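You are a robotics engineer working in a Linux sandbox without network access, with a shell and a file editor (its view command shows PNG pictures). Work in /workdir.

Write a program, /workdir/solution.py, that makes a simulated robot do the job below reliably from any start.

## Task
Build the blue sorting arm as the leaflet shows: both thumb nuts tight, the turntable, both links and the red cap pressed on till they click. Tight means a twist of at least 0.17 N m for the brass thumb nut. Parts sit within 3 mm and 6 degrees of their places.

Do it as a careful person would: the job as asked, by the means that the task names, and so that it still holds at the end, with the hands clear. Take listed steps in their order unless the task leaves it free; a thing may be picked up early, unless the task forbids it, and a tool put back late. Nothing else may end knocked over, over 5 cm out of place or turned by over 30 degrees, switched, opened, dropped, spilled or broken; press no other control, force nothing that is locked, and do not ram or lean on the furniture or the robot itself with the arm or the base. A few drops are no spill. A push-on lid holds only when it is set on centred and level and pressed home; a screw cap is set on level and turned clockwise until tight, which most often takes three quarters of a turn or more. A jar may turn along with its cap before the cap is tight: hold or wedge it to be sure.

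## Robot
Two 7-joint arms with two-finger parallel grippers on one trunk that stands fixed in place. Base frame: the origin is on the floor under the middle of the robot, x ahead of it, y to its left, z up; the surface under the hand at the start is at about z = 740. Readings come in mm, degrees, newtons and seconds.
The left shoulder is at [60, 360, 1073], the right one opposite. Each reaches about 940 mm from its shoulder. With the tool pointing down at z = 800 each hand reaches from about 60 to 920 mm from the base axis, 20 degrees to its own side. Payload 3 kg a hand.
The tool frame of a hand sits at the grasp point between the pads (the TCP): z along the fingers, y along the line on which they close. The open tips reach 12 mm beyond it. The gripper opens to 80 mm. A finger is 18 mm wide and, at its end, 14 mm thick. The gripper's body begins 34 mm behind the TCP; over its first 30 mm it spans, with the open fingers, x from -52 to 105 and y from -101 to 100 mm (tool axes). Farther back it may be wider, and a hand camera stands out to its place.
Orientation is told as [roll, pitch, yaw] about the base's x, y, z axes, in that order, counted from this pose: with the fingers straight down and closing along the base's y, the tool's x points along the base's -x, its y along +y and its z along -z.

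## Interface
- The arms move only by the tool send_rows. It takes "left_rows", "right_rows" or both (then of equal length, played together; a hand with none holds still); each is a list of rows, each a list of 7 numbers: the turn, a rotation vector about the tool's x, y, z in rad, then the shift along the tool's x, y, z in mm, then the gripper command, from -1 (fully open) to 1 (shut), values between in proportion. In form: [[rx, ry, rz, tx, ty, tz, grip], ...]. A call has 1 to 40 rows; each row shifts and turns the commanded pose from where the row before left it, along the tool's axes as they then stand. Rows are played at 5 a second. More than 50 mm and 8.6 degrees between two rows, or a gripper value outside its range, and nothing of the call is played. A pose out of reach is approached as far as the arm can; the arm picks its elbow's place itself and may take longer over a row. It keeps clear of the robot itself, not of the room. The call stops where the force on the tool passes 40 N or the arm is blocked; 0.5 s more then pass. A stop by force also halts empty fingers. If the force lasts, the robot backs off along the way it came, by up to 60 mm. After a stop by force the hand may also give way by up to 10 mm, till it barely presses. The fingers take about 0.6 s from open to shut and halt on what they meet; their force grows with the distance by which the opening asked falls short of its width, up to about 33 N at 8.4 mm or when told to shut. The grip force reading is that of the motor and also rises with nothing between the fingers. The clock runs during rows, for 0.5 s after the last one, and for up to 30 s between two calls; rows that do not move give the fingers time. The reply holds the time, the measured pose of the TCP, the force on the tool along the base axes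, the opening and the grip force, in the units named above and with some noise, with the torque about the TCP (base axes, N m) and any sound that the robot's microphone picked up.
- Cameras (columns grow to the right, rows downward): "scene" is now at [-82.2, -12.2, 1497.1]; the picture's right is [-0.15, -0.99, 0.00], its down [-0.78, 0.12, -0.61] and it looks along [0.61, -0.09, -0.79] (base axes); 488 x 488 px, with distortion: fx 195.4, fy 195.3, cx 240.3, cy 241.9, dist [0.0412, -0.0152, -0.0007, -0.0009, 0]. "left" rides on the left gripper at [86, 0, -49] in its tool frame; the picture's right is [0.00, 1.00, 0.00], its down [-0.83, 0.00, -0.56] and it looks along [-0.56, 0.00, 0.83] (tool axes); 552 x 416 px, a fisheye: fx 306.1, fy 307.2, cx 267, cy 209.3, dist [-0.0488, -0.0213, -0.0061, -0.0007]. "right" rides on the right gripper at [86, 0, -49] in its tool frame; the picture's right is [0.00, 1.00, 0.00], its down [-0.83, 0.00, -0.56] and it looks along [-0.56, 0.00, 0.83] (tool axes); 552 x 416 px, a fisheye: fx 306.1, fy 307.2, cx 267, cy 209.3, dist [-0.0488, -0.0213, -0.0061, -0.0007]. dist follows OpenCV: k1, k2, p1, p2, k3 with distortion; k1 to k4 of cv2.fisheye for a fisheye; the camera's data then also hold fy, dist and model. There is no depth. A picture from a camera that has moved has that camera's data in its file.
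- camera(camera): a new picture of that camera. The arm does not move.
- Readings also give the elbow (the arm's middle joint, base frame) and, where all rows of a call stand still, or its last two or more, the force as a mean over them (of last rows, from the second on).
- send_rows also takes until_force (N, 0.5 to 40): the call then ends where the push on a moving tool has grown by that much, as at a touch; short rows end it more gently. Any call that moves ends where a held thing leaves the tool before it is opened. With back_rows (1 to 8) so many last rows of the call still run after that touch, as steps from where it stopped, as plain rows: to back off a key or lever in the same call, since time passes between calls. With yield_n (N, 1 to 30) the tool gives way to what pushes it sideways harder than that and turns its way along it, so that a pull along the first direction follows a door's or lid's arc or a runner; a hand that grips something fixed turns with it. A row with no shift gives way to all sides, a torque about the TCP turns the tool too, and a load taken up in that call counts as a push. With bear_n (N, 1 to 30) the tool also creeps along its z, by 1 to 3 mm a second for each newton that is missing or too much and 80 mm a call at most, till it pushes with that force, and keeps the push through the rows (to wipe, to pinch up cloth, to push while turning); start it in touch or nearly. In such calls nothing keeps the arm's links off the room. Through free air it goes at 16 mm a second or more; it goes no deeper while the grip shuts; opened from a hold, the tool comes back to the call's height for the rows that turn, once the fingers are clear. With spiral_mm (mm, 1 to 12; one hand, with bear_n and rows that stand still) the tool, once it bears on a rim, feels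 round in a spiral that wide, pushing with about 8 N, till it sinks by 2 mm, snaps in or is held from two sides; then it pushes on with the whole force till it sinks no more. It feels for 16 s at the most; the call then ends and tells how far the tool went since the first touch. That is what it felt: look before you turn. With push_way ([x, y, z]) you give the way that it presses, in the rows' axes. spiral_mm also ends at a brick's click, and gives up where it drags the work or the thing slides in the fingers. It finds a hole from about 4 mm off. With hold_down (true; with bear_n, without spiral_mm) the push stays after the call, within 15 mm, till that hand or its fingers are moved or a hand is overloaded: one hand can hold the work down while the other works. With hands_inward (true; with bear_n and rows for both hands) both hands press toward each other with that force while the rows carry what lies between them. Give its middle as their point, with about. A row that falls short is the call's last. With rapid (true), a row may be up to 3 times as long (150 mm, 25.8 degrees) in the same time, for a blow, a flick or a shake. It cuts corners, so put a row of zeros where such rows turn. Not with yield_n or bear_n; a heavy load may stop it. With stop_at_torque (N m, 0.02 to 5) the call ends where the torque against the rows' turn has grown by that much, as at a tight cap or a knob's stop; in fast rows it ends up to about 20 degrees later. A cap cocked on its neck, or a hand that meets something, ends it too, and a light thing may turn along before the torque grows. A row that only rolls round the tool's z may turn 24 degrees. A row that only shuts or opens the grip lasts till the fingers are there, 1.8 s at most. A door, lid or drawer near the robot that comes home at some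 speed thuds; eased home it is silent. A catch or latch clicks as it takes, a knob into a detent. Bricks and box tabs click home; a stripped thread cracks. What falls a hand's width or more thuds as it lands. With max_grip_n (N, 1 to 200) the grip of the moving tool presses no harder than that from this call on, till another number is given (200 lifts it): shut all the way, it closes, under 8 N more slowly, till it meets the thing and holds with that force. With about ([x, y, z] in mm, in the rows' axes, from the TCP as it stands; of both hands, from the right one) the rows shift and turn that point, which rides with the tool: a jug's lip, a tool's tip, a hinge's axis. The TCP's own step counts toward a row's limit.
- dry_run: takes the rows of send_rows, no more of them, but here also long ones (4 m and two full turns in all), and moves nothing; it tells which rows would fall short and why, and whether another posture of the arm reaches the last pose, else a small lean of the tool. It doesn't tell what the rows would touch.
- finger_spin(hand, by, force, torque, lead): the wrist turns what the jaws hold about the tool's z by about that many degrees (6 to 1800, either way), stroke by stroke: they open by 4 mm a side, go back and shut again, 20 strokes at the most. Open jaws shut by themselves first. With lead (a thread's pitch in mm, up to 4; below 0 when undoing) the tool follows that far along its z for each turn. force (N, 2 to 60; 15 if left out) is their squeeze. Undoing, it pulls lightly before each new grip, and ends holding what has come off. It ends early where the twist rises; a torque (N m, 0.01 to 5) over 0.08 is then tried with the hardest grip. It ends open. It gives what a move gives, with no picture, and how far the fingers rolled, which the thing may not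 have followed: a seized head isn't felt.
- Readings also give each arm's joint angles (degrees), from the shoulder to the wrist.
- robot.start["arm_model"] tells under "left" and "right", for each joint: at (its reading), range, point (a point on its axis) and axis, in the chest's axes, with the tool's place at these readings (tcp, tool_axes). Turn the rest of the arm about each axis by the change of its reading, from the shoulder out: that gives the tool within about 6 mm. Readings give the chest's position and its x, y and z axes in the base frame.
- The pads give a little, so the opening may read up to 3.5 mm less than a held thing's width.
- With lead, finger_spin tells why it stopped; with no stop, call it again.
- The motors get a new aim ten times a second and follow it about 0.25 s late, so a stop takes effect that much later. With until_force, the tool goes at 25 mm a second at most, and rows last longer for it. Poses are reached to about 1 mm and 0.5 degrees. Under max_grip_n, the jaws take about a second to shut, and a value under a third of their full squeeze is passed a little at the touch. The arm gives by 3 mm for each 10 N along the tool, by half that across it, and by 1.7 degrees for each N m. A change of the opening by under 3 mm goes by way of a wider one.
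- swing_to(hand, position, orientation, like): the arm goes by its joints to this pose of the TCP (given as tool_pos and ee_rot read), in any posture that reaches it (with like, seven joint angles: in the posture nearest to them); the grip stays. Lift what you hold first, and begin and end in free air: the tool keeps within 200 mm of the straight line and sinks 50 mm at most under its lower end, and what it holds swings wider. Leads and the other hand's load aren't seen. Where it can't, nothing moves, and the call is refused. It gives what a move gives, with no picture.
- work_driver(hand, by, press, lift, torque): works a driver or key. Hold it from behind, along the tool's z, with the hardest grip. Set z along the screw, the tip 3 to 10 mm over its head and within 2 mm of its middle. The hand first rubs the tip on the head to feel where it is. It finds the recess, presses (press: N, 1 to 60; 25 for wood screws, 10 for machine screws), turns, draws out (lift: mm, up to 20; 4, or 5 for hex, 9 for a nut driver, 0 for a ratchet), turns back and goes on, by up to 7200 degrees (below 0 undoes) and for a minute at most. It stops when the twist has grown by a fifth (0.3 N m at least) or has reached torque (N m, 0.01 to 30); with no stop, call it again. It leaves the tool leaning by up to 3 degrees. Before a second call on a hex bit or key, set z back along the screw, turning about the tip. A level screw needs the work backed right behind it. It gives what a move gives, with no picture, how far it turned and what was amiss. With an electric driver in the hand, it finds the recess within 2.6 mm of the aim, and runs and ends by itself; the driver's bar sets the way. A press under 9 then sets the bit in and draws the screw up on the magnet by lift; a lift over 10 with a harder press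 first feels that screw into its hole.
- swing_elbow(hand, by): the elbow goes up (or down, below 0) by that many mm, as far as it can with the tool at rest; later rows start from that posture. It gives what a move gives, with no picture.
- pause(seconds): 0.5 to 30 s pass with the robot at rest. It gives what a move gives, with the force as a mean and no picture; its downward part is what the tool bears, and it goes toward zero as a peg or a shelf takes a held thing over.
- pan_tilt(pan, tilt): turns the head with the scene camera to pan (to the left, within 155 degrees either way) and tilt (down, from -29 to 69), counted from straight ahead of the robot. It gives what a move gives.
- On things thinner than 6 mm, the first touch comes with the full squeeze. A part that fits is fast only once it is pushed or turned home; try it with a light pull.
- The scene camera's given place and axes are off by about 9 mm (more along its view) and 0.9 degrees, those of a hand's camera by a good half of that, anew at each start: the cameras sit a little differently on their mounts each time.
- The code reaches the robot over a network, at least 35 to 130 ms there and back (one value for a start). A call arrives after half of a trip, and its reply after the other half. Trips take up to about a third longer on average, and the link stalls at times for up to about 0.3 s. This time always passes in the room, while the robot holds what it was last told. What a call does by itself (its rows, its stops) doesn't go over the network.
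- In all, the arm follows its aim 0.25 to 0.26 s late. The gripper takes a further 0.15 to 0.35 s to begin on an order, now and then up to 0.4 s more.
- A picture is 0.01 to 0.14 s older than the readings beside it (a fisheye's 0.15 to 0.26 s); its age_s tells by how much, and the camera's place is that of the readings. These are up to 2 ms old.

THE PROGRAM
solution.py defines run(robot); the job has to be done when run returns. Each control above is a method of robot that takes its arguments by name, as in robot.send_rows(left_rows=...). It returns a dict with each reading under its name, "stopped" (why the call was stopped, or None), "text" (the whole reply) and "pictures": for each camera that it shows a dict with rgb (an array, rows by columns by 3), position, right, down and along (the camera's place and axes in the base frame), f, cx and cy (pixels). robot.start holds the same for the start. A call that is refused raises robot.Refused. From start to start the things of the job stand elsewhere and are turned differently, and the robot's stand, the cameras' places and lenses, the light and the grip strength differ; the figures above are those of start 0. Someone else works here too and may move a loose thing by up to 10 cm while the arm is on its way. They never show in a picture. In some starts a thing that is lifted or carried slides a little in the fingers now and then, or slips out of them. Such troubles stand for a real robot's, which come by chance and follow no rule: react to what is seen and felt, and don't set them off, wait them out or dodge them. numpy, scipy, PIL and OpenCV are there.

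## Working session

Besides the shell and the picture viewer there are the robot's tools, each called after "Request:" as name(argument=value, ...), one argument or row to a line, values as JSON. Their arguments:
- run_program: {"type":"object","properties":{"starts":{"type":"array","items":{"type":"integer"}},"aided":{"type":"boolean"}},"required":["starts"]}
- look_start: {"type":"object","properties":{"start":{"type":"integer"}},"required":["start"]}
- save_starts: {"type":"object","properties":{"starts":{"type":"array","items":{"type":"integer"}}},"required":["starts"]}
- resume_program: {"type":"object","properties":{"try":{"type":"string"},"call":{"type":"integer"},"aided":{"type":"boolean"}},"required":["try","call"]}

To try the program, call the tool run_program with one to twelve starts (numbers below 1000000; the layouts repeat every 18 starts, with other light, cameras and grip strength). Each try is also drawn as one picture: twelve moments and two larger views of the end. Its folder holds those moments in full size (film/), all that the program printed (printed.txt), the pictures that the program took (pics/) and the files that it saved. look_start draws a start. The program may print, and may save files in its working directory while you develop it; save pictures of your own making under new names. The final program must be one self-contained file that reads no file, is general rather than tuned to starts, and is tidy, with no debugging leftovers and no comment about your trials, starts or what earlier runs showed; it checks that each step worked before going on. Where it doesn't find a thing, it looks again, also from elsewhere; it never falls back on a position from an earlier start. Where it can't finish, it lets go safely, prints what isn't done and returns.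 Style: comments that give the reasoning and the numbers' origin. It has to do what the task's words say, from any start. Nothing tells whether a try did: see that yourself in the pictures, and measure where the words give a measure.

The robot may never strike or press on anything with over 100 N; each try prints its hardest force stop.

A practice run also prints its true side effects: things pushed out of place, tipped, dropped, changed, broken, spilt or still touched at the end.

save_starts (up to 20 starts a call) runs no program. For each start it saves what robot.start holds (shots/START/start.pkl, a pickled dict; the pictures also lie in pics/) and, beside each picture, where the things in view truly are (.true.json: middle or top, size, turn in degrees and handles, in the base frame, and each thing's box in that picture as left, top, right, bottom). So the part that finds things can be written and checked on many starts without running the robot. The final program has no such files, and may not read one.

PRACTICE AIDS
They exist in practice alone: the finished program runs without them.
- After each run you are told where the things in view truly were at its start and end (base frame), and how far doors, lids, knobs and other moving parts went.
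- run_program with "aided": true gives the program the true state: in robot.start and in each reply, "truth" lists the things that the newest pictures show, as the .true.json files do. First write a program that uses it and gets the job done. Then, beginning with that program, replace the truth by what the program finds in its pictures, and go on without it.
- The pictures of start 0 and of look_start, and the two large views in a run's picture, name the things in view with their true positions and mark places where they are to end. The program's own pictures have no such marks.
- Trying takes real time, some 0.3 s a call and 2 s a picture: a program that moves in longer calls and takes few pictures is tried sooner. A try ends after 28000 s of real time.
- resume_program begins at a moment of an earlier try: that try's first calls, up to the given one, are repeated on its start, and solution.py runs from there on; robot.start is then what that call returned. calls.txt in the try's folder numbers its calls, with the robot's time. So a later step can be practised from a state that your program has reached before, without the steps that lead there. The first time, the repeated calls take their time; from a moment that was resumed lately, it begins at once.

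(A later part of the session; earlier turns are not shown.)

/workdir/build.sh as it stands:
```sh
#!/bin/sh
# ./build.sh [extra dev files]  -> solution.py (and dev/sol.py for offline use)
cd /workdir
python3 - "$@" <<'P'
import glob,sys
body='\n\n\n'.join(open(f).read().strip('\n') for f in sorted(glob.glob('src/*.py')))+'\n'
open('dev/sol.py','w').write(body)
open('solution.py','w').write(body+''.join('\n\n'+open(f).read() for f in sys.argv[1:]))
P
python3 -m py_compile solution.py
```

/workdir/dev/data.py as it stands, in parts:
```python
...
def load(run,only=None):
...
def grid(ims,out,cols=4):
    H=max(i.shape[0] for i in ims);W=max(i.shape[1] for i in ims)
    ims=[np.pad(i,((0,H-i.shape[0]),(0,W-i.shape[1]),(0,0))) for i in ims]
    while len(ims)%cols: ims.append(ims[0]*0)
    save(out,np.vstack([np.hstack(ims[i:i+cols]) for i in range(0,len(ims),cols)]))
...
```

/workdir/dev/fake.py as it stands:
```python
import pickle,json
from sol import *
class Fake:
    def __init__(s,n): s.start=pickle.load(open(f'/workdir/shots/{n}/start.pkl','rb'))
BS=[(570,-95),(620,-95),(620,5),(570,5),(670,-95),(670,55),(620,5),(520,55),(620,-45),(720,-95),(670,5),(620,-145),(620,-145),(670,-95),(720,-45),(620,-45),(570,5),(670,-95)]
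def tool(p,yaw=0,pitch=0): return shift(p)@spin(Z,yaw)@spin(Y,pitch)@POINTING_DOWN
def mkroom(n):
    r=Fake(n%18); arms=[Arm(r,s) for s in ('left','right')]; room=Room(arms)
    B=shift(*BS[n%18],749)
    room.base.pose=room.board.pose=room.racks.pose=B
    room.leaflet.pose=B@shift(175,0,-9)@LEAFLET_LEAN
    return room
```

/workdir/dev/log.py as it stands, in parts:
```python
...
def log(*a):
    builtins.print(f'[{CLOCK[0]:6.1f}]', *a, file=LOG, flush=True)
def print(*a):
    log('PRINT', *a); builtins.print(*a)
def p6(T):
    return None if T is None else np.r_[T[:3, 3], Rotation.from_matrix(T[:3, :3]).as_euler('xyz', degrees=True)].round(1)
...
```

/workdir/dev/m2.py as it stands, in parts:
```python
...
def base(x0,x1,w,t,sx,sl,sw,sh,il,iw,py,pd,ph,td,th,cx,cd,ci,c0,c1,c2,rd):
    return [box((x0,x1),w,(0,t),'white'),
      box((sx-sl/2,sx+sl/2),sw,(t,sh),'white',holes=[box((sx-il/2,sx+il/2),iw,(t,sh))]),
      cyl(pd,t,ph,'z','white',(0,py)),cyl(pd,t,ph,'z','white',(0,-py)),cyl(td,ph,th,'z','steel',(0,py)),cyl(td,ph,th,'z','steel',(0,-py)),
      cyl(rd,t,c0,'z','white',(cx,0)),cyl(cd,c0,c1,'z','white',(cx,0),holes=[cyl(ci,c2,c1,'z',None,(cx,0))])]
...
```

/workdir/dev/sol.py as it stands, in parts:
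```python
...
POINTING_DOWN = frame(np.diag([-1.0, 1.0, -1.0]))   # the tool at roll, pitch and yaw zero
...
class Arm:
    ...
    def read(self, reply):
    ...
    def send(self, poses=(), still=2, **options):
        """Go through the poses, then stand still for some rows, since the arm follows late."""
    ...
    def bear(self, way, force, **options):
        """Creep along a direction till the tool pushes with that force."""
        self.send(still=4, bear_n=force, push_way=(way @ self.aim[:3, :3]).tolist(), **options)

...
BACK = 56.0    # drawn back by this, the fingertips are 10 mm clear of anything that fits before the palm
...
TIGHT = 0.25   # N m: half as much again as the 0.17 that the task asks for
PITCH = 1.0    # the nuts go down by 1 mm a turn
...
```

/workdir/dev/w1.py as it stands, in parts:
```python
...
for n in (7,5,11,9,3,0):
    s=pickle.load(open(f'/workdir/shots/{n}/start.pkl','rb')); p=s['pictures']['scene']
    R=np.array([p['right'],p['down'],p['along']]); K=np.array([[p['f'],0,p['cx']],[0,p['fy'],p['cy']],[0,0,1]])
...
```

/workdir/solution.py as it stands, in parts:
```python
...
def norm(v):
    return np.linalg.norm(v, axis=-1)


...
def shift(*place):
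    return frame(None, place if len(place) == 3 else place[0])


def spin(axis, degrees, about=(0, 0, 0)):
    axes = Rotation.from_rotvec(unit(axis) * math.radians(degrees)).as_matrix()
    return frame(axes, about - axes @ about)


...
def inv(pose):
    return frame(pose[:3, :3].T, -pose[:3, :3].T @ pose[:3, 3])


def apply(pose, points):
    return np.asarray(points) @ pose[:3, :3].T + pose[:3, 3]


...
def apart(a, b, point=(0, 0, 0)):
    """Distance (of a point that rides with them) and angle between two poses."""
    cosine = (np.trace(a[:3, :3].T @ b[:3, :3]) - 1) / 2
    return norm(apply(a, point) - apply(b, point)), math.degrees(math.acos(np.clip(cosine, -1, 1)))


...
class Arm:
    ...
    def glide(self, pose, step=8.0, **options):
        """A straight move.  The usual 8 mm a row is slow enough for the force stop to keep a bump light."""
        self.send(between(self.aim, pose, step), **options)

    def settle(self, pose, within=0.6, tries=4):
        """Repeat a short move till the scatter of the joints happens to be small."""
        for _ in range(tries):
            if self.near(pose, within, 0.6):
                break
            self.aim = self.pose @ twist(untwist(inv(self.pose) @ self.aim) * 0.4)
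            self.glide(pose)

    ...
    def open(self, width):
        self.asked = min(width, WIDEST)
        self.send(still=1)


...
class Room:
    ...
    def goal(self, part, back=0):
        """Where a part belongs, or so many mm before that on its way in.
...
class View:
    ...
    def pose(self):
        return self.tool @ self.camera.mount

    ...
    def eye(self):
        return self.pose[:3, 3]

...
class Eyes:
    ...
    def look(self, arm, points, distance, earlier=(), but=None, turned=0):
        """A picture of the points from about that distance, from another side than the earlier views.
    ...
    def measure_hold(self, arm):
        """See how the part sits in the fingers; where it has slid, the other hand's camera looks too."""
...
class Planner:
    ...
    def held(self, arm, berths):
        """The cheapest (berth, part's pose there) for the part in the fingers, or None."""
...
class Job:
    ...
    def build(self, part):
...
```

View /workdir/v/a.png

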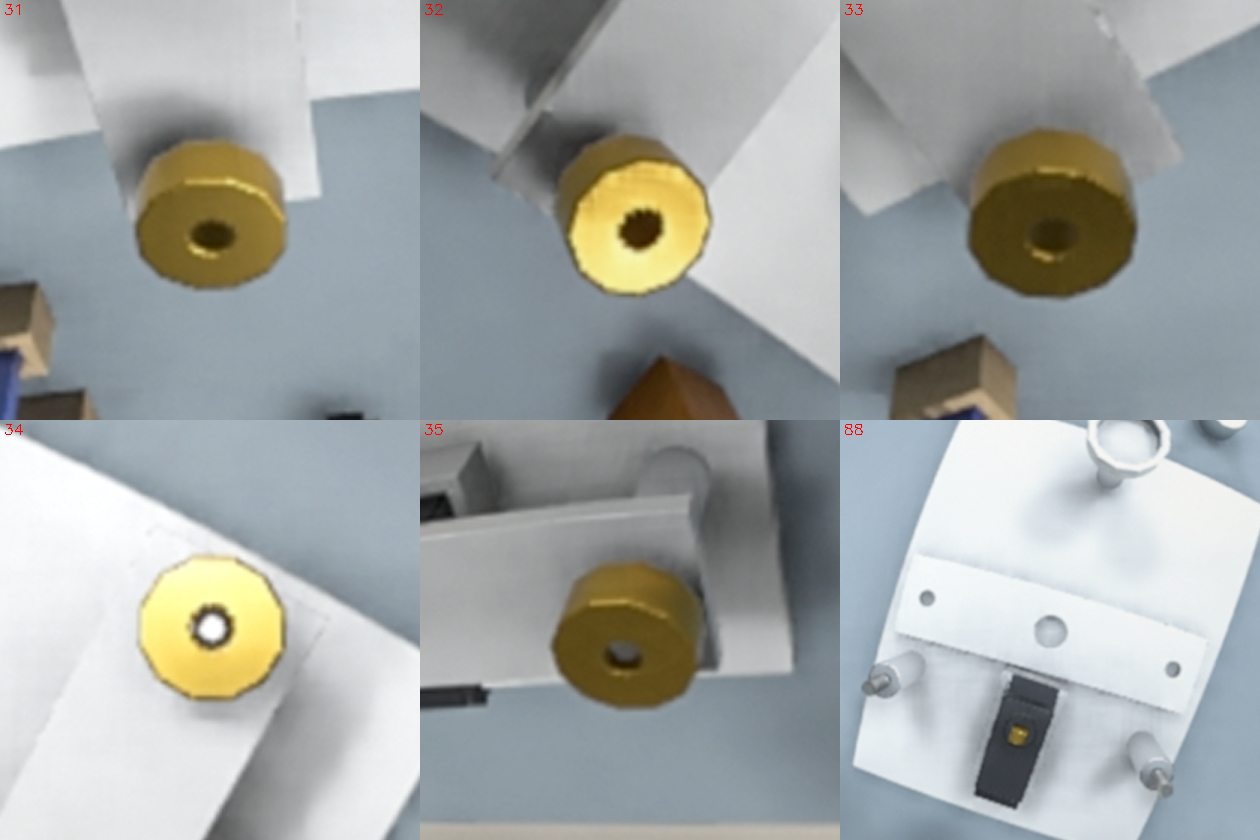

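View /workdir/v/b.png

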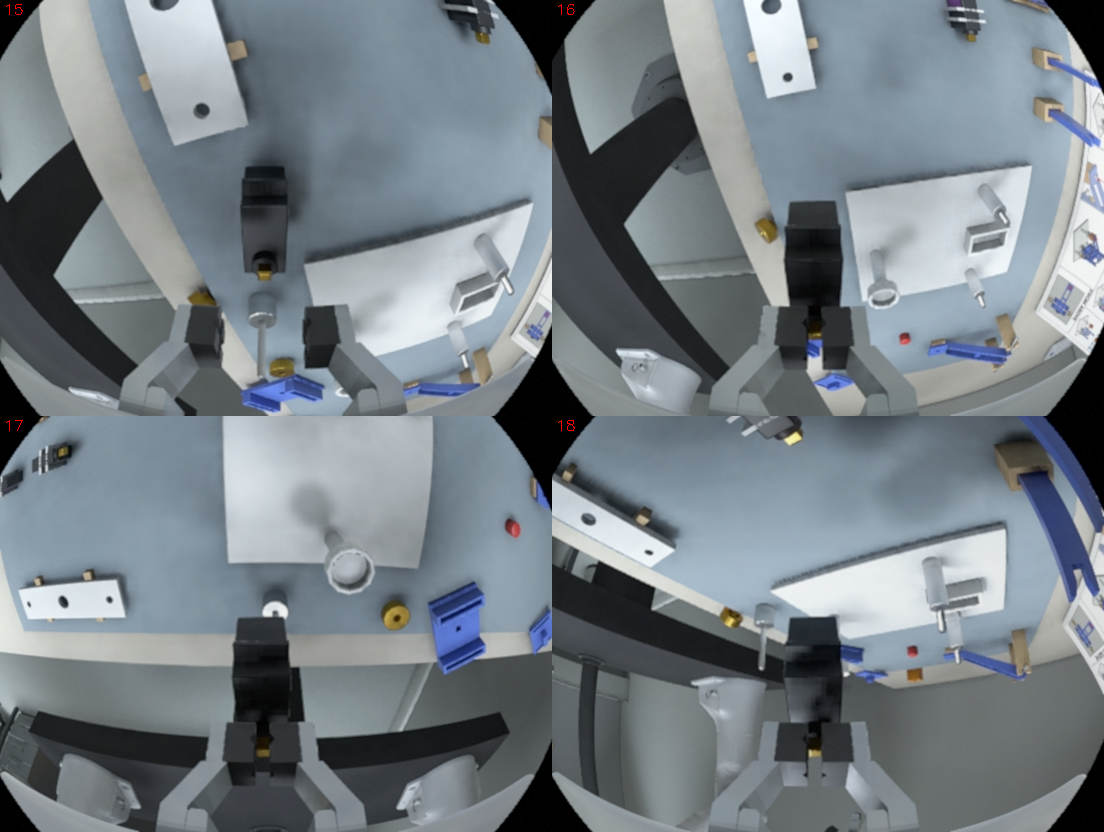

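```bash
cd /workdir
cat > dev/resume.py <<'E'
"""python3 dev/resume.py 020_start18 90 dev/x.py -> solution.py that restores the state at picture 90 and calls experiment(job)"""
import sys,pickle,base64,subprocess,numpy as np
run,i=sys.argv[1],int(sys.argv[2]); n=int(run.split('start')[1])
S=pickle.load(open(f'/workdir/runs/{run}/shots.pkl','rb')); s=S[i]
st=pickle.load(open(f'/workdir/shots/{n%18}/start.pkl','rb'))
L=lambda a: None if a is None else np.asarray(a).tolist()
cams={side:next(x for x in S[i::-1]+S if x['side']==side) for side in ('left','right')}
state=dict(start={k:v for k,v in st.items() if k not in('pictures','text')},
  cams={k:dict(pic={a:L(b) for a,b in c['pic'].items() if a in('f','fy','cx','cy','dist','right','down','along','position')},given=L(c['given']),mount=L(c['mount'])) for k,c in cams.items()},
  poses=[L(p) for p in s['poses']],holds=[L(h) for h in s['holds']],fitted=s.get('fitted'),call=s['call'])
open('/tmp/res_tail.py','w').write(f'''
STATE={state!r}
def restore(robot):
    robot.n = STATE['call']
    now = robot.pause(seconds=0.5)
    robot.start = dict(STATE['start'], **{{k: v for k, v in now.items() if k != 'pictures'}})
    robot.start['pictures'] = {{k: dict(c['pic'], rgb=np.zeros((416, 552, 3))) for k, c in STATE['cams'].items()}}
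    job = Job(robot); room = job.room
    for t, p in zip((room.base, room.board, room.racks, room.leaflet, *room.parts), STATE['poses']):
        t.pose = None if p is None else np.array(p)
    for arm, h in zip(room.arms, STATE['holds']):
        arm.camera.given, arm.camera.mount = (np.array(STATE['cams'][arm.side][k]) for k in ('given', 'mount'))
        if h is not None:
            arm.hold, arm.held_width, arm.asked = np.array(h), arm.opening, 0
            arm.part = room.parts[[i for i, p in enumerate(room.parts) if p.pose is None or apart(p.pose, room.base.pose @ p.place, p.kind.centre)[0] > 8][0]]
    for i, p in enumerate(room.parts):
        p.fitted = STATE['fitted'][i] if STATE['fitted'] else p.pose is not None and apart(p.pose, room.base.pose @ p.place, p.kind.centre)[0] < 5
    job.eyes.active = min(room.arms, key=lambda a: norm(a.pose[:3, 3] - room.base.middle))
    return job
def _run(robot):
    experiment(restore(robot))
''')
subprocess.run(['/workdir/build.sh','dev/log.py','/tmp/res_tail.py',*sys.argv[3:]])
print('resume',run,'at call',s['call'],s['tag'])
E
cat > dev/x1.py <<'E'
def tell(job, arm, what):
    out = arm.robot.camera(camera=arm.side)
    B = job.room.base.pose[:3, 3]
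    log(what, 'tool', (arm.pose[:3, 3] - B).round(1), 'F', arm.force, 'o', arm.opening, 'CLICK' if arm.clicked else '',
        [(t['name'][-6:], (np.array(t['centre']) - B.round()).tolist(), t['tilt'], t['yaw'], t['foot_top_z']) for t in out['truth'] if any(w in t['name'] for w in ('link', 'small', 'side')) and -70 < t['centre'][1] - B[1] < 0])
def experiment(job):
    room = job.room; arm = room.arms[0]; part = arm.part; other = room.arms[1]
    job.eyes.measure_hold(arm)
    home = room.goal(part) @ inv(arm.hold); way = Y
    arm.glide(shift(-9 * way) @ home, 5); arm.settle(shift(-9 * way) @ home); tell(job, arm, 'entry')
    for k in (-5, -2, 0, 2, 4, 6, 8):
        arm.glide(shift(k * way) @ home, 2); tell(job, arm, k)
        if arm.clicked: return
    target = room.goal(part) @ shift(0, 0, 9)
    job.eyes.look(other, apply(target, 10 * np.vstack([np.eye(3), -np.eye(3)])), 150)
    hole = target[:3, 3]
    for a in (2, 4, 6, 8):
        arm.glide(spin(X, a, hole) @ shift(4 * way) @ home, 2); tell(job, arm, f'rock {a}')
        if arm.clicked: return
E
python3 dev/resume.py 020_start18 90 dev/x1.py; sed -n 560,570p runs/020_start18/calls.txt
```

```text
resume 020_start18 at call 566 measure_hold/bring
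560 1188.7 s send_rows
561 1189.9 s send_rows
562 1190.9 s send_rows
563 1193.9 s send_rows
564 1194.1 s dry_run
565 1197.7 s send_rows
566 1197.8 s camera
567 1199.8 s send_rows
568 1202.0 s send_rows
569 1203.4 s send_rows
570 1204.8 s send_rows
```

Request:
resume_program(
  try="020_start18",
  call=566,
  aided=true,
)

```text
start 18: the program ran to its end; ended at 1209 s after 14 calls; force stops 0; side effects: link is still touched; picture: runs/022_start18/film.png
truly, at the start (base frame, mm): large servo middle [349.0, -84.0, 764.0], turned -28.0 degrees; white clamp plate middle [415.0, 140.0, 759.0], turned -90.0 degrees; blue side plate middle [630.0, 205.0, 778.0], turned -90.0 degrees; small servo middle [550.0, 198.0, 763.0], turned -180.0 degrees; blue side plate middle [630.0, 150.0, 778.0], turned -90.0 degrees; small servo middle [550.0, 117.0, 763.0], turned 0.0 degrees; blue bridge middle [400.0, -414.0, 757.0], turned 109.0 degrees; round electromagnet middle [609.0, -260.0, 780.0], turned -106.0 degrees; wooden magnet head middle [504.0, -244.0, 764.0], turned -39.0 degrees; blue forearm middle [522.0, -361.0, 761.0], turned 87.0 degrees; brass thumb nut middle [548.0, 287.0, 747.0], turned 15.0 degrees; brass thumb nut middle [410.0, -122.0, 756.0], turned 180.0 degrees; blue turntable middle [390.0, -296.0, 759.0], turned -8.0 degrees; blue forked link middle [645.0, 90.0, 791.0], turned -180.0 degrees; blue forked link middle [645.0, 40.0, 791.0], turned 0.0 degrees; red end cap middle [664.0, -156.0, 756.0], turned 36.0 degrees
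truly, at the end (base frame, mm): large servo middle [580.0, -94.0, 781.0], turned -90.0 degrees; white clamp plate middle [570.0, -94.0, 796.0], turned -90.0 degrees; blue side plate middle [569.0, -60.0, 834.0], turned -90.0 degrees; small servo middle [569.0, -58.0, 837.0], turned -180.0 degrees; blue side plate middle [569.0, -124.0, 834.0], turned -90.0 degrees; small servo middle [569.0, -126.0, 838.0], turned 0.0 degrees; blue bridge middle [569.0, -91.0, 861.0], turned 90.0 degrees; round electromagnet middle [609.0, -260.0, 780.0], turned -106.0 degrees; wooden magnet head middle [504.0, -244.0, 764.0], turned -39.0 degrees; blue forearm middle [522.0, -361.0, 761.0], turned 87.0 degrees; brass thumb nut middle [570.0, -151.0, 805.0], turned -44.0 degrees; brass thumb nut middle [569.0, -39.0, 805.0], turned 90.0 degrees; blue turntable middle [570.0, -94.0, 809.0], turned 90.0 degrees; blue forked link middle [645.0, 90.0, 791.0], turned -180.0 degrees; blue forked link middle [568.0, -142.0, 879.0], turned 0.0 degrees; red end cap middle [664.0, -156.0, 756.0], turned 36.0 degrees
```

```bash
cd /workdir; sed 's/  */ /g; s/\.0//g' runs/022_start18/log.txt | cut -c1-420
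```

```text
[1198.9] hold v0 0.88 change [-1.2 0.2 0.1 0.2 -1.8 0. ] err [ 0.2 0.8 -0.8] tilt 2/90 yaw -0/90
[1201] entry tool [ -0.7 -59.6 147.3] F [ 0.3 -0. -0. ] o 5.5 [(' plate', [0, -31, 86], 0, -90, [805, 863]), (' servo', [0, -34, 89], 90, 0, [823, 852]), ('d link', [-1, -59, 130], 91, 0, [836, 921])]
[1202.7] -5 tool [ -0.4 -54.4 148.3] F [ 0.1 -0.2 -0.3] o 5.5 [(' plate', [0, -31, 86], 1, -90, [805, 863]), (' servo', [0, -33, 90], 88, 0, [823, 853]), ('d link', [0, -54, 131], 91, 0, [837, 921])]
[1204.2] -2 tool [ -1.3 -52.3 147.8] F [-0.1 -0.1 -0.2] o 5.5 [(' plate', [0, -31, 86], 2, -90, [805, 863]), (' servo', [-1, -33, 90], 88, -1, [822, 853]), ('d link', [-1, -51, 131], 91, 0, [837, 921])]
[1205.5] 0 tool [ -0.4 -51.2 147.5] F [-0.5 -0.2 -0. ] o 5.5 [(' plate', [0, -31, 86], 2, -90, [805, 863]), (' servo', [0, -33, 90], 88, 0, [822, 853]), ('d link', [0, -50, 131], 90, 0, [837, 921])]
[1207] 2 tool [ -1. -49.1 148. ] F [-0.3 -1.1 0.9] o 5.5 [(' plate', [0, -30, 86], 3, -90, [805, 863]), (' servo', [-1, -32, 90], 87, 0, [822, 853]), ('d link', [-1, -49, 131], 90, 0, [837, 921])]
[1208.5] #579 {} [ 568. -141.3 896.4] F [ 1.7 -2.3 0.7] o 5.5 HEARD snap 
[1208.5] 4 tool [ -1.6 -46.7 148.3] F [ 1.1 -3.2 0.1] o 5.5 CLICK [(' plate', [-1, -29, 86], 4, -90, [805, 864]), (' servo', [-1, -31, 90], 87, 0, [822, 854]), ('d link', [-2, -47, 131], 90, 0, [837, 921])]
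[1208.5] end, cpu 1 pictures 1
```

```bash
cd /workdir; cat > dev/x1.py <<'E'
def tell(job, arm, what):
    out = arm.robot.camera(camera=arm.side)
    B = job.room.base.pose[:3, 3]
    log(what, 'tool', (arm.pose[:3, 3] - B).round(1), 'F', arm.force, 'T', arm.torque * 100, 'o', arm.opening, 'CLICK' if arm.clicked else '',
        [(t['name'][-6:], (np.array(t['centre']) - B.round()).tolist(), t['tilt'], t['yaw'], t['foot_top_z']) for t in out['truth'] if any(w in t['name'] for w in ('link', 'small', 'side')) and -70 < t['centre'][1] - B[1] < 0])
def experiment(job):
    room = job.room; arm = room.arms[0]; part = arm.part; other = room.arms[1]
    job.eyes.measure_hold(arm)
    home = room.goal(part) @ inv(arm.hold); way = Y
    home = shift(0, 0, 0.7) @ home
    arm.glide(shift(-9 * way) @ home, 5); arm.settle(shift(-9 * way) @ home); tell(job, arm, 'entry')
    arm.glide(shift(2 * way) @ home, 2, until_force=3); tell(job, arm, 'glide')
    for f in (8, 13):
        if arm.clicked: return
        arm.bear(way, f); tell(job, arm, f'bear {f}')
    if arm.clicked: return
    target = room.goal(part) @ shift(0, 0, 9)
    job.eyes.look(other, apply(target, 10 * np.vstack([np.eye(3), -np.eye(3)])), 150)
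    hole = target[:3, 3]
    for a in (0, 2, 4, 6, -2, -4):
        arm.glide(spin(X, a, hole) @ shift(5 * way) @ home, 2); tell(job, arm, f'rock {a}')
        if arm.clicked: return
    for d in (-1, -2, -3):
        arm.glide(shift(0, 5, d) @ home, 2); tell(job, arm, f'down {d}')
        if arm.clicked: return
E
python3 dev/resume.py 020_start18 90 dev/x1.py
```

```text
resume 020_start18 at call 566 measure_hold/bring
```

Request:
resume_program(
  try="020_start18",
  call=566,
  aided=true,
)

```text
start 18: the program ran to its end; ended at 1205 s after 8 calls; force stops 0; side effects: link is still touched; picture: runs/023_start18/film.png
truly, at the start (base frame, mm): large servo middle [349.0, -84.0, 764.0], turned -28.0 degrees; white clamp plate middle [415.0, 140.0, 759.0], turned -90.0 degrees; blue side plate middle [630.0, 205.0, 778.0], turned -90.0 degrees; small servo middle [550.0, 198.0, 763.0], turned -180.0 degrees; blue side plate middle [630.0, 150.0, 778.0], turned -90.0 degrees; small servo middle [550.0, 117.0, 763.0], turned 0.0 degrees; blue bridge middle [400.0, -414.0, 757.0], turned 109.0 degrees; round electromagnet middle [609.0, -260.0, 780.0], turned -106.0 degrees; wooden magnet head middle [504.0, -244.0, 764.0], turned -39.0 degrees; blue forearm middle [522.0, -361.0, 761.0], turned 87.0 degrees; brass thumb nut middle [548.0, 287.0, 747.0], turned 15.0 degrees; brass thumb nut middle [410.0, -122.0, 756.0], turned 180.0 degrees; blue turntable middle [390.0, -296.0, 759.0], turned -8.0 degrees; blue forked link middle [645.0, 90.0, 791.0], turned -180.0 degrees; blue forked link middle [645.0, 40.0, 791.0], turned 0.0 degrees; red end cap middle [664.0, -156.0, 756.0], turned 36.0 degrees
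truly, at the end (base frame, mm): large servo middle [580.0, -94.0, 781.0], turned -90.0 degrees; white clamp plate middle [570.0, -94.0, 796.0], turned -90.0 degrees; blue side plate middle [570.0, -60.0, 833.0], turned -90.0 degrees; small servo middle [570.0, -57.0, 837.0], turned -180.0 degrees; blue side plate middle [570.0, -123.0, 834.0], turned -90.0 degrees; small servo middle [570.0, -126.0, 838.0], turned 0.0 degrees; blue bridge middle [570.0, -90.0, 861.0], turned 90.0 degrees; round electromagnet middle [609.0, -260.0, 780.0], turned -106.0 degrees; wooden magnet head middle [504.0, -244.0, 764.0], turned -39.0 degrees; blue forearm middle [522.0, -361.0, 761.0], turned 87.0 degrees; brass thumb nut middle [570.0, -151.0, 805.0], turned -44.0 degrees; brass thumb nut middle [569.0, -39.0, 805.0], turned 90.0 degrees; blue turntable middle [570.0, -94.0, 809.0], turned 90.0 degrees; blue forked link middle [645.0, 90.0, 791.0], turned -180.0 degrees; blue forked link middle [569.0, -140.0, 880.0], turned 0.0 degrees; red end cap middle [664.0, -156.0, 756.0], turned 36.0 degrees
```

```bash
cd /workdir; sed 's/  */ /g; s/\.0//g' runs/023_start18/log.txt | cut -c1-420
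```

```text
[1198.9] hold v0 0.96 change [-1.3 0.2 -0.7 0.2 -0.9 -0.2] err [ 0.5 0.5 -0. ] tilt 2/90 yaw -0/90
[1201] entry tool [ -1.2 -59.4 148.1] F [-0. 0.2 0. ] T [2. 2. 3.] o 5.4 [(' plate', [0, -31, 86], 0, -90, [805, 863]), (' servo', [0, -34, 89], 90, 0, [823, 852]), ('d link', [-1, -59, 131], 91, 0, [836, 921])]
[1203.3] glide tool [ -1.3 -49.1 148.2] F [ 0.2 -1.1 0.3] T [-3. -2. -1.] o 5.4 [(' plate', [0, -29, 86], 4, -90, [805, 863]), (' servo', [0, -32, 90], 86, 0, [822, 854]), ('d link', [-1, -48, 131], 91, 0, [837, 921])]
[1204.8] #573 {'bear_n': 8} [ 568.6 -140.1 896.8] F [-0.7 -5. 0.5] o 5.9 HEARD snap 
[1204.8] bear 8 tool [ -1. -45.5 148.7] F [-0.4 -3.6 1.2] T [-33. 4. -1.] o 5.9 CLICK [(' plate', [0, -28, 86], 5, -90, [805, 864]), (' servo', [0, -31, 90], 86, 0, [822, 854]), ('d link', [-1, -45, 132], 89, 0, [837, 922])]
[1204.8] end, cpu 1 pictures 1
```

```bash
cd /workdir; sed -i 's/home = shift(0, 0, 0.7) @ home/home = shift(-0.5, 0, 1.8) @ home/' dev/x1.py; python3 dev/resume.py 020_start18 90 dev/x1.py
```

```text
resume 020_start18 at call 566 measure_hold/bring
```

Request:
resume_program(
  try="020_start18",
  call=566,
  aided=true,
)

```text
start 18: the program ran to its end; ended at 1208 s after 12 calls; force stops 0; side effects: link is still touched; picture: runs/024_start18/film.png
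truly, at the start (base frame, mm): large servo middle [349.0, -84.0, 764.0], turned -28.0 degrees; white clamp plate middle [415.0, 140.0, 759.0], turned -90.0 degrees; blue side plate middle [630.0, 205.0, 778.0], turned -90.0 degrees; small servo middle [550.0, 198.0, 763.0], turned -180.0 degrees; blue side plate middle [630.0, 150.0, 778.0], turned -90.0 degrees; small servo middle [550.0, 117.0, 763.0], turned 0.0 degrees; blue bridge middle [400.0, -414.0, 757.0], turned 109.0 degrees; round electromagnet middle [609.0, -260.0, 780.0], turned -106.0 degrees; wooden magnet head middle [504.0, -244.0, 764.0], turned -39.0 degrees; blue forearm middle [522.0, -361.0, 761.0], turned 87.0 degrees; brass thumb nut middle [548.0, 287.0, 747.0], turned 15.0 degrees; brass thumb nut middle [410.0, -122.0, 756.0], turned 180.0 degrees; blue turntable middle [390.0, -296.0, 759.0], turned -8.0 degrees; blue forked link middle [645.0, 90.0, 791.0], turned -180.0 degrees; blue forked link middle [645.0, 40.0, 791.0], turned 0.0 degrees; red end cap middle [664.0, -156.0, 756.0], turned 36.0 degrees
truly, at the end (base frame, mm): large servo middle [580.0, -94.0, 781.0], turned -90.0 degrees; white clamp plate middle [570.0, -94.0, 796.0], turned -90.0 degrees; blue side plate middle [570.0, -59.0, 833.0], turned -90.0 degrees; small servo middle [569.0, -56.0, 837.0], turned -180.0 degrees; blue side plate middle [570.0, -123.0, 835.0], turned -90.0 degrees; small servo middle [570.0, -125.0, 838.0], turned 0.0 degrees; blue bridge middle [570.0, -89.0, 862.0], turned 90.0 degrees; round electromagnet middle [609.0, -260.0, 780.0], turned -106.0 degrees; wooden magnet head middle [504.0, -244.0, 764.0], turned -39.0 degrees; blue forearm middle [522.0, -361.0, 761.0], turned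 87.0 degrees; brass thumb nut middle [570.0, -151.0, 805.0], turned -44.0 degrees; brass thumb nut middle [569.0, -39.0, 805.0], turned 90.0 degrees; blue turntable middle [570.0, -93.0, 809.0], turned 90.0 degrees; blue forked link middle [645.0, 90.0, 791.0], turned -180.0 degrees; blue forked link middle [569.0, -139.0, 880.0], turned 0.0 degrees; red end cap middle [664.0, -156.0, 756.0], turned 36.0 degrees
```

```bash
cd /workdir; sed 's/  */ /g; s/\.0//g' runs/024_start18/log.txt | cut -c1-420
```

```text
[1198.9] hold v0 0.96 change [-1.3 0.2 -0.7 0.2 -0.9 -0.2] err [ 0.5 0.5 -0. ] tilt 2/90 yaw -0/90
[1201] entry tool [ -1.8 -59.9 149. ] F [-0.1 0.1 0. ] T [2. 2. 3.] o 5.4 [(' plate', [0, -31, 86], 0, -90, [805, 863]), (' servo', [0, -34, 89], 90, 0, [823, 852]), ('d link', [-1, -59, 132], 91, 0, [837, 922])]
[1203.3] glide tool [ -2. -48. 149.3] F [ 0.4 -1.5 -0.5] T [-6. -4. -1.] o 5.4 [(' plate', [0, -29, 86], 5, -90, [805, 864]), (' servo', [-1, -31, 90], 85, 0, [822, 855]), ('d link', [-2, -47, 132], 91, 0, [838, 923])]
[1204.8] #573 {'bear_n': 8} [ 567.9 -139.2 898.4] F [-0.8 -4.7 0.2] o 5.9 
[1204.8] bear 8 tool [ -1.7 -44.6 150.3] F [-0.3 -3.7 -0.3] T [-25. 4. -3.] o 5.9 [(' plate', [0, -28, 87], 7, -90, [806, 864]), (' servo', [-1, -29, 91], 83, 0, [822, 856]), ('d link', [-1, -44, 133], 89, 0, [839, 923])]
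[1206.3] #575 {'bear_n': 13} [ 567. -135.5 899.3] F [ 1.4 -9.7 -0.1] o 5.8 
[1206.3] bear 13 tool [ -2.6 -40.9 151.2] F [ 0.7 -7.8 0.4] T [-52. -2. -1.] o 5.8 [(' plate', [-1, -27, 87], 9, -90, [806, 864]), (' servo', [-1, -28, 91], 81, 0, [822, 857]), ('d link', [-2, -41, 134], 87, 0, [840, 924])]
[1208.2] #577 {} [ 568.5 -138.4 897.3] F [-0.3 -7.7 0.9] o 5.9 HEARD snap 
[1208.2] rock 0 tool [ -1.1 -43.8 149.2] F [-1.8 -6.8 1.2] T [-48. 10. 4.] o 5.9 CLICK [(' plate', [0, -28, 87], 6, -90, [805, 864]), (' servo', [0, -30, 90], 85, 0, [822, 855]), ('d link', [-1, -44, 132], 88, 0, [838, 922])]
[1208.2] end, cpu 1 pictures 1
```

```bash
cd /workdir
cat > dev/x2.py <<'E'
def tell(job, arm, what):
    out = arm.robot.camera(camera=arm.side)
    log(what, 'tool', p6(arm.pose @ POINTING_DOWN), 'F', arm.force, 'o', arm.opening, np.degrees(arm.joints).round(),
        [(t['centre'], t['tilt'], t['yaw']) for t in out['truth'] if 'nut' in t['name'] and t['centre'][2] > 790])
def experiment(job):
    room = job.room; arm = room.arms[1]; arm.asked = 32.5
    tool = arm.pose @ shift(BACK * Z)
    arm.glide(tool @ shift(-4 * Z), 5, until_force=4); arm.settle(tool @ shift(-4 * Z), 1.0); arm.glide(tool, 2, until_force=4); arm.settle(tool)
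    tell(job, arm, 'start')
    for k in range(6):
        out = arm.robot.finger_spin(hand=arm.side, by=720, torque=TIGHT, lead=PITCH); arm.read(out)
        log(out['text'][:400].split('clock')[0]); tell(job, arm, k)
        if arm.stopped: break
E
python3 dev/resume.py 020_start35 33 dev/x2.py
```

```text
resume 020_start35 at call 179 reach_for/attempt
```

Request:
resume_program(
  try="020_start35",
  call=179,
  aided=true,
)

```text
start 35: the program ran to its end; ended at 560 s after 17 calls; force stops 0; side effects: none; picture: runs/025_start35/film.png
truly, at the start (base frame, mm): large servo middle [449.0, 174.0, 764.0], turned -162.0 degrees; white clamp plate middle [515.0, 140.0, 759.0], turned -90.0 degrees; blue side plate middle [730.0, 205.0, 778.0], turned -90.0 degrees; small servo middle [650.0, 198.0, 763.0], turned -180.0 degrees; blue side plate middle [730.0, 150.0, 778.0], turned -90.0 degrees; small servo middle [650.0, 118.0, 763.0], turned 0.0 degrees; blue bridge middle [572.0, -399.0, 757.0], turned 107.0 degrees; round electromagnet middle [498.0, -429.0, 780.0], turned 85.0 degrees; wooden magnet head middle [584.0, 16.0, 764.0], turned 3.0 degrees; blue forearm middle [701.0, -330.0, 786.0], turned -90.0 degrees; brass thumb nut middle [447.0, -91.0, 747.0], turned 142.0 degrees; brass thumb nut middle [511.0, -87.0, 756.0], turned -20.0 degrees; blue turntable middle [464.0, -243.0, 758.0], turned -89.0 degrees; blue forked link middle [745.0, 90.0, 791.0], turned -180.0 degrees; blue forked link middle [745.0, 40.0, 791.0], turned 0.0 degrees; red end cap middle [725.0, -220.0, 756.0], turned -90.0 degrees
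truly, at the end (base frame, mm): large servo middle [679.0, -94.0, 781.0], turned -89.0 degrees; white clamp plate middle [669.0, -94.0, 796.0], turned -90.0 degrees; blue side plate middle [730.0, 205.0, 778.0], turned -90.0 degrees; small servo middle [650.0, 198.0, 763.0], turned -180.0 degrees; blue side plate middle [730.0, 150.0, 778.0], turned -90.0 degrees; small servo middle [650.0, 117.0, 763.0], turned 0.0 degrees; blue bridge middle [572.0, -399.0, 757.0], turned 107.0 degrees; round electromagnet middle [498.0, -429.0, 780.0], turned 85.0 degrees; wooden magnet head middle [584.0, 16.0, 764.0], turned 3.0 degrees; blue forearm middle [701.0, -330.0, 786.0], turned -90.0 degrees; brass thumb nut middle [447.0, -91.0, 747.0], turned 142.0 degrees; brass thumb nut middle [669.0, -38.0, 805.0], turned 18.0 degrees; blue turntable middle [464.0, -243.0, 758.0], turned -90.0 degrees; blue forked link middle [745.0, 90.0, 791.0], turned -180.0 degrees; blue forked link middle [745.0, 40.0, 791.0], turned 0.0 degrees; red end cap middle [725.0, -220.0, 756.0], turned -90.0 degrees
```

```bash
cd /workdir; sed 's/  */ /g; s/\.0//g' runs/025_start35/log.txt | cut -c1-420
```

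```text
[ 266.9] start tool [670.1 -38.1 817.4 -0.1 -0.1 59.9] F [ 0.1 0.4 -0.2] o 32.7 [-115. -56. 134. 90. 48. 55. -58.] [([670, -39, 811], 0, 39)]
[ 316.8] #185 {'by': 720} [669.6 -38.4 816. ] F [-0.3 -0.3 -0.3] o 37.2 720
[ 316.8] 
[ 316.8] 0 tool [669.6 -38.4 816. 0. -0.6 59.6] F [ 0. 0. -0.2] o 37.2 [-109. -64. 123. 90. 60. 60. -62.] [([670, -39, 809], 0, 37)]
[ 367.1] #187 {'by': 720} [669. -38.9 815.2] F [ 0.2 -0.9 0. ] o 36 720
[ 367.1] 
[ 367.1] 1 tool [669. -38.9 815.2 0.2 -0.7 59.3] F [-0.1 0. 0.1] o 36 [-108. -64. 122. 90. 61. 61. -62.] [([669, -38, 807], 0, 37)]
[ 416.9] #189 {'by': 720} [669. -38.9 814.2] F [-0.1 0.8 -0.3] o 36 720
[ 416.9] 
[ 416.9] 2 tool [669. -38.9 814.2 0.6 -1.1 58.9] F [-0.1 -0.1 -0.1] o 36 [-108. -65. 122. 90. 62. 62. -62.] [([669, -38, 805], 0, 36)]
[ 474.4] #191 {'by': 720} [669.1 -38.7 815.3] F [ 0.3 -0.3 -0.1] o 36.4 720
[ 474.4] 
[ 474.4] 3 tool [669.1 -38.7 815.3 1.3 -1.4 59.6] F [ 0.1 -0. 0. ] o 36.4 [-108. -64. 122. 90. 63. 62. -63.] [([669, -38, 805], 0, 21)]
[ 533.1] #193 {'by': 720} [669.4 -36.9 817.1] F [-0.8 0.6 -0.6] o 38.4 720
[ 533.1] 
[ 533.1] 4 tool [669.4 -36.9 817.1 1.6 -1.4 59.9] F [ 0.1 0.1 -0.2] o 38.4 [-109. -64. 122. 89. 62. 63. -64.] [([669, -38, 805], 0, 20)]
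[ 559.9] #195 {'by': 720} [669.1 -38.2 817.5] F [-1. 0.4 -0.1] o 38.5 the twist at the wrist rose to the torque asked for 121
[ 559.9] 
[ 559.9] 5 tool [669.1 -38.2 817.5 1.7 0.4 -4.1] F [-0. -0.1 0.1] o 38.5 [-106. -69. 117. 89. 68. 66. -1.] [([669, -38, 805], 0, 18)]
[ 559.9] end, cpu 1 pictures 0
```

```bash
cd /workdir; cat > dev/x2.py <<'E'
def tell(job, arm, what):
    out = arm.robot.camera(camera=arm.side)
    log(what, 'tool', p6(arm.pose @ POINTING_DOWN), 'F', arm.force, 'Tz %.2f' % arm.torque[2], 'o', arm.opening,
        [(t['centre'], t['tilt'], t['yaw']) for t in out['truth'] if 'nut' in t['name'] and t['centre'][2] > 790])
def experiment(job):
    room = job.room; arm = room.arms[1]; arm.asked = 32.5
    tool = arm.pose @ shift(BACK * Z)
    arm.glide(tool @ shift(-4 * Z), 5, until_force=4); arm.settle(tool @ shift(-4 * Z), 1.0); arm.glide(tool, 2, until_force=4); arm.settle(tool)
    tell(job, arm, 'start')
    for k in range(4):
        out = arm.robot.finger_spin(hand=arm.side, by=1080, torque=TIGHT, lead=PITCH, force=30); arm.read(out)
        tell(job, arm, k)
        if arm.stopped: break
    arm.aim = arm.pose; arm.open(0); arm.send(still=3); tell(job, arm, 'shut')
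    for k in range(14):
        arm.send([arm.aim @ spin(Z, 3)], still=3); tell(job, arm, 'roll')
        if abs(arm.torque[2]) > 0.7: break
E
python3 dev/resume.py 020_start35 33 dev/x2.py
```

```text
resume 020_start35 at call 179 reach_for/attempt
```

Request:
resume_program(
  try="020_start35",
  call=179,
  aided=true,
)

```text
start 35: the program ran to its end; ended at 449 s after 46 calls; force stops 0; side effects: clamp nut is still touched; picture: runs/026_start35/film.png
truly, at the start (base frame, mm): large servo middle [449.0, 174.0, 764.0], turned -162.0 degrees; white clamp plate middle [515.0, 140.0, 759.0], turned -90.0 degrees; blue side plate middle [730.0, 205.0, 778.0], turned -90.0 degrees; small servo middle [650.0, 198.0, 763.0], turned -180.0 degrees; blue side plate middle [730.0, 150.0, 778.0], turned -90.0 degrees; small servo middle [650.0, 118.0, 763.0], turned 0.0 degrees; blue bridge middle [572.0, -399.0, 757.0], turned 107.0 degrees; round electromagnet middle [498.0, -429.0, 780.0], turned 85.0 degrees; wooden magnet head middle [584.0, 16.0, 764.0], turned 3.0 degrees; blue forearm middle [701.0, -330.0, 786.0], turned -90.0 degrees; brass thumb nut middle [447.0, -91.0, 747.0], turned 142.0 degrees; brass thumb nut middle [511.0, -87.0, 756.0], turned -20.0 degrees; blue turntable middle [464.0, -243.0, 758.0], turned -89.0 degrees; blue forked link middle [745.0, 90.0, 791.0], turned -180.0 degrees; blue forked link middle [745.0, 40.0, 791.0], turned 0.0 degrees; red end cap middle [725.0, -220.0, 756.0], turned -90.0 degrees
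truly, at the end (base frame, mm): large servo middle [680.0, -94.0, 781.0], turned -89.0 degrees; white clamp plate middle [669.0, -94.0, 796.0], turned -90.0 degrees; blue side plate middle [730.0, 205.0, 778.0], turned -90.0 degrees; small servo middle [650.0, 198.0, 763.0], turned -180.0 degrees; blue side plate middle [730.0, 150.0, 778.0], turned -90.0 degrees; small servo middle [650.0, 117.0, 763.0], turned 0.0 degrees; blue bridge middle [572.0, -399.0, 757.0], turned 107.0 degrees; round electromagnet middle [498.0, -429.0, 780.0], turned 85.0 degrees; wooden magnet head middle [584.0, 16.0, 764.0], turned 3.0 degrees; blue forearm middle [701.0, -330.0, 786.0], turned -90.0 degrees; brass thumb nut middle [447.0, -91.0, 747.0], turned 142.0 degrees; brass thumb nut middle [669.0, -38.0, 805.0], turned 12.0 degrees; blue turntable middle [464.0, -243.0, 758.0], turned -90.0 degrees; blue forked link middle [745.0, 90.0, 791.0], turned -180.0 degrees; blue forked link middle [745.0, 40.0, 791.0], turned 0.0 degrees; red end cap middle [725.0, -220.0, 756.0], turned -90.0 degrees
```

```bash
cd /workdir; sed 's/  */ /g; s/\.0\b//g' runs/026_start35/log.txt | cut -c1-420
```

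```text
[ 271.5] start tool [670.9 -39. 817.5 -0.3 -0.7 59.9] F [-0.1 0.1 0. ] Tz -0.01 o 32.7 [([670, -39, 811], 0, 39)]
[ 333.6] #189 {'by': 1080} [669.4 -38.8 815.3] F [0.6 0.5 0.2] o 36.9 1060
[ 333.6] 0 tool [ 669.4 -38.8 815.3 0.9 -0.1 -100.5] F [ 0.2 -0.1 0. ] Tz 0.00 o 36.9 [([670, -39, 808], 0, 57)]
[ 392.8] #191 {'by': 1080} [669.3 -38.3 813.6] F [ 0.1 0.5 -0.1] o 35.7 900
[ 392.8] 1 tool [ 669.3 -38.3 813.6 0.1 -0.4 -100.9] F [-0.1 0.1 -0.2] Tz -0.02 o 35.7 [([669, -38, 806], 0, -123)]
[ 427.1] #193 {'by': 1080} [669.3 -37.5 812.8] F [ 0.5 -1. -0.1] o 35.7 the twist at the wrist rose to the torque asked for 223
[ 427.1] 2 tool [669.3 -37.5 812.8 -0.1 0.3 79.9] F [0.1 0.2 0.1] Tz 0.00 o 35.7 [([669, -38, 805], 0, 13)]
[ 429.4] shut tool [669.3 -37.5 812.8 -0.1 0.4 79.9] F [-0.1 0. 0.5] Tz 0.09 o 22.7 [([669, -38, 805], 0, 13)]
[ 430.9] roll tool [669.3 -37.5 812.8 -0.1 0.3 77.2] F [ 0. -0.2 -0. ] Tz 0.25 o 22.8 [([669, -38, 805], 0, 12)]
[ 432.2] roll tool [669.3 -37.6 812.8 0. 0.4 74.3] F [-0. 0. 0.4] Tz 0.29 o 22.9 [([669, -38, 805], 0, 12)]
[ 433.6] roll tool [669.3 -37.7 812.8 0. 0.4 71.2] F [-0.5 -0.5 0.4] Tz 0.13 o 23.4 [([669, -38, 805], 0, 12)]
[ 435.1] roll tool [669.4 -37.7 812.8 0. 0.4 68.4] F [-0.2 -0. 0.2] Tz 0.15 o 23.7 [([669, -38, 805], 0, 12)]
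[ 436.5] roll tool [669.3 -37.9 812.8 0.1 0.3 65.2] F [-0.3 0. 1.9] Tz 0.16 o 24 [([669, -38, 805], 0, 12)]
[ 437.9] roll tool [669.6 -37.5 812.6 -0.1 0.2 62. ] F [-2.5 0.3 1.2] Tz 0.10 o 24.2 [([669, -38, 805], 0, 12)]
[ 439.3] roll tool [669.4 -37.9 812.6 -0.1 0.2 58.8] F [-0.1 2.3 0.4] Tz 0.01 o 24.2 [([669, -38, 805], 0, 12)]
[ 440.7] roll tool [669.1 -38.3 812.6 -0. 0.2 55.9] F [-1.6 -0. 0.2] Tz 0.10 o 24.2 [([669, -38, 805], 0, 11)]
[ 442.1] roll tool [669.4 -37.8 812.6 0. 0.2 52.8] F [-0. -0.2 0.4] Tz 0.06 o 24.2 [([669, -38, 805], 0, 11)]
[ 443.5] roll tool [669.5 -37.8 812.6 -0. 0.2 49.8] F [-0. -0.2 0.1] Tz -0.01 o 24.2 [([669, -38, 805], 0, 11)]
[ 444.9] roll tool [669.6 -37.7 812.6 -0.3 0. 47.1] F [-2.9 -0. 0.6] Tz 0.00 o 24.2 [([669, -38, 805], 0, 11)]
[ 446.3] roll tool [669.9 -37.5 812.7 -0.1 0.1 43.8] F [-2.3 0.9 -0.1] Tz -0.13 o 23.6 [([669, -38, 805], 0, 12)]
[ 447.7] roll tool [670.2 -37.4 812.6 0. 0.1 40.6] F [-0.9 0.5 -0.1] Tz -0.08 o 23.1 [([669, -38, 805], 0, 12)]
[ 449.1] roll tool [670.1 -37.5 812.6 -0.2 0.3 37.9] F [-0.1 0.3 0.3] Tz -0.12 o 22.6 [([669, -38, 805], 0, 12)]
[ 449.1] end, cpu 1 pictures 0
```

```bash
cd /workdir
cd dev; cat > w2.py <<'E'
from data import *
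ims=[]
for n in (9,11,5):
    s=pickle.load(open(f'/workdir/shots/{n}/start.pkl','rb')); p=s['pictures']['scene']
    R=np.array([p['right'],p['down'],p['along']]); K=np.array([[p['f'],0,p['cx']],[0,p['fy'],p['cy']],[0,0,1]])
    B=np.array([*BS[n],0]); xs=np.arange(800,-400,-2.); ys=np.arange(1200,-800,-2.)
    P=np.dstack([*np.meshgrid(xs,ys,indexing='ij'),np.full((len(xs),len(ys)),740.)])+B
    px=cv2.projectPoints(((P-p['position'])@R.T).reshape(-1,3),np.zeros(3),np.zeros(3),K,np.array(p['dist']))[0].reshape(len(xs),len(ys),2).astype(np.float32)
    im=cv2.remap(p['rgb'],px,None,cv2.INTER_CUBIC)
    for x in range(-400,801,200): cv2.putText(im,str(x),(0,(800-x)//2),0,.4,(255,0,0)); im[min((800-x)//2,599),::6]=(255,0,0)
    for y in range(-800,1201,200): cv2.putText(im,str(y),((1200-y)//2,590),0,.4,(255,0,0)); im[::6,min((1200-y)//2,999)]=(255,0,0)
    ims.append(im)
grid(ims[:2],'/workdir/v/a.png',1)
E
python3 w2.py
```

```text
(no output)
```

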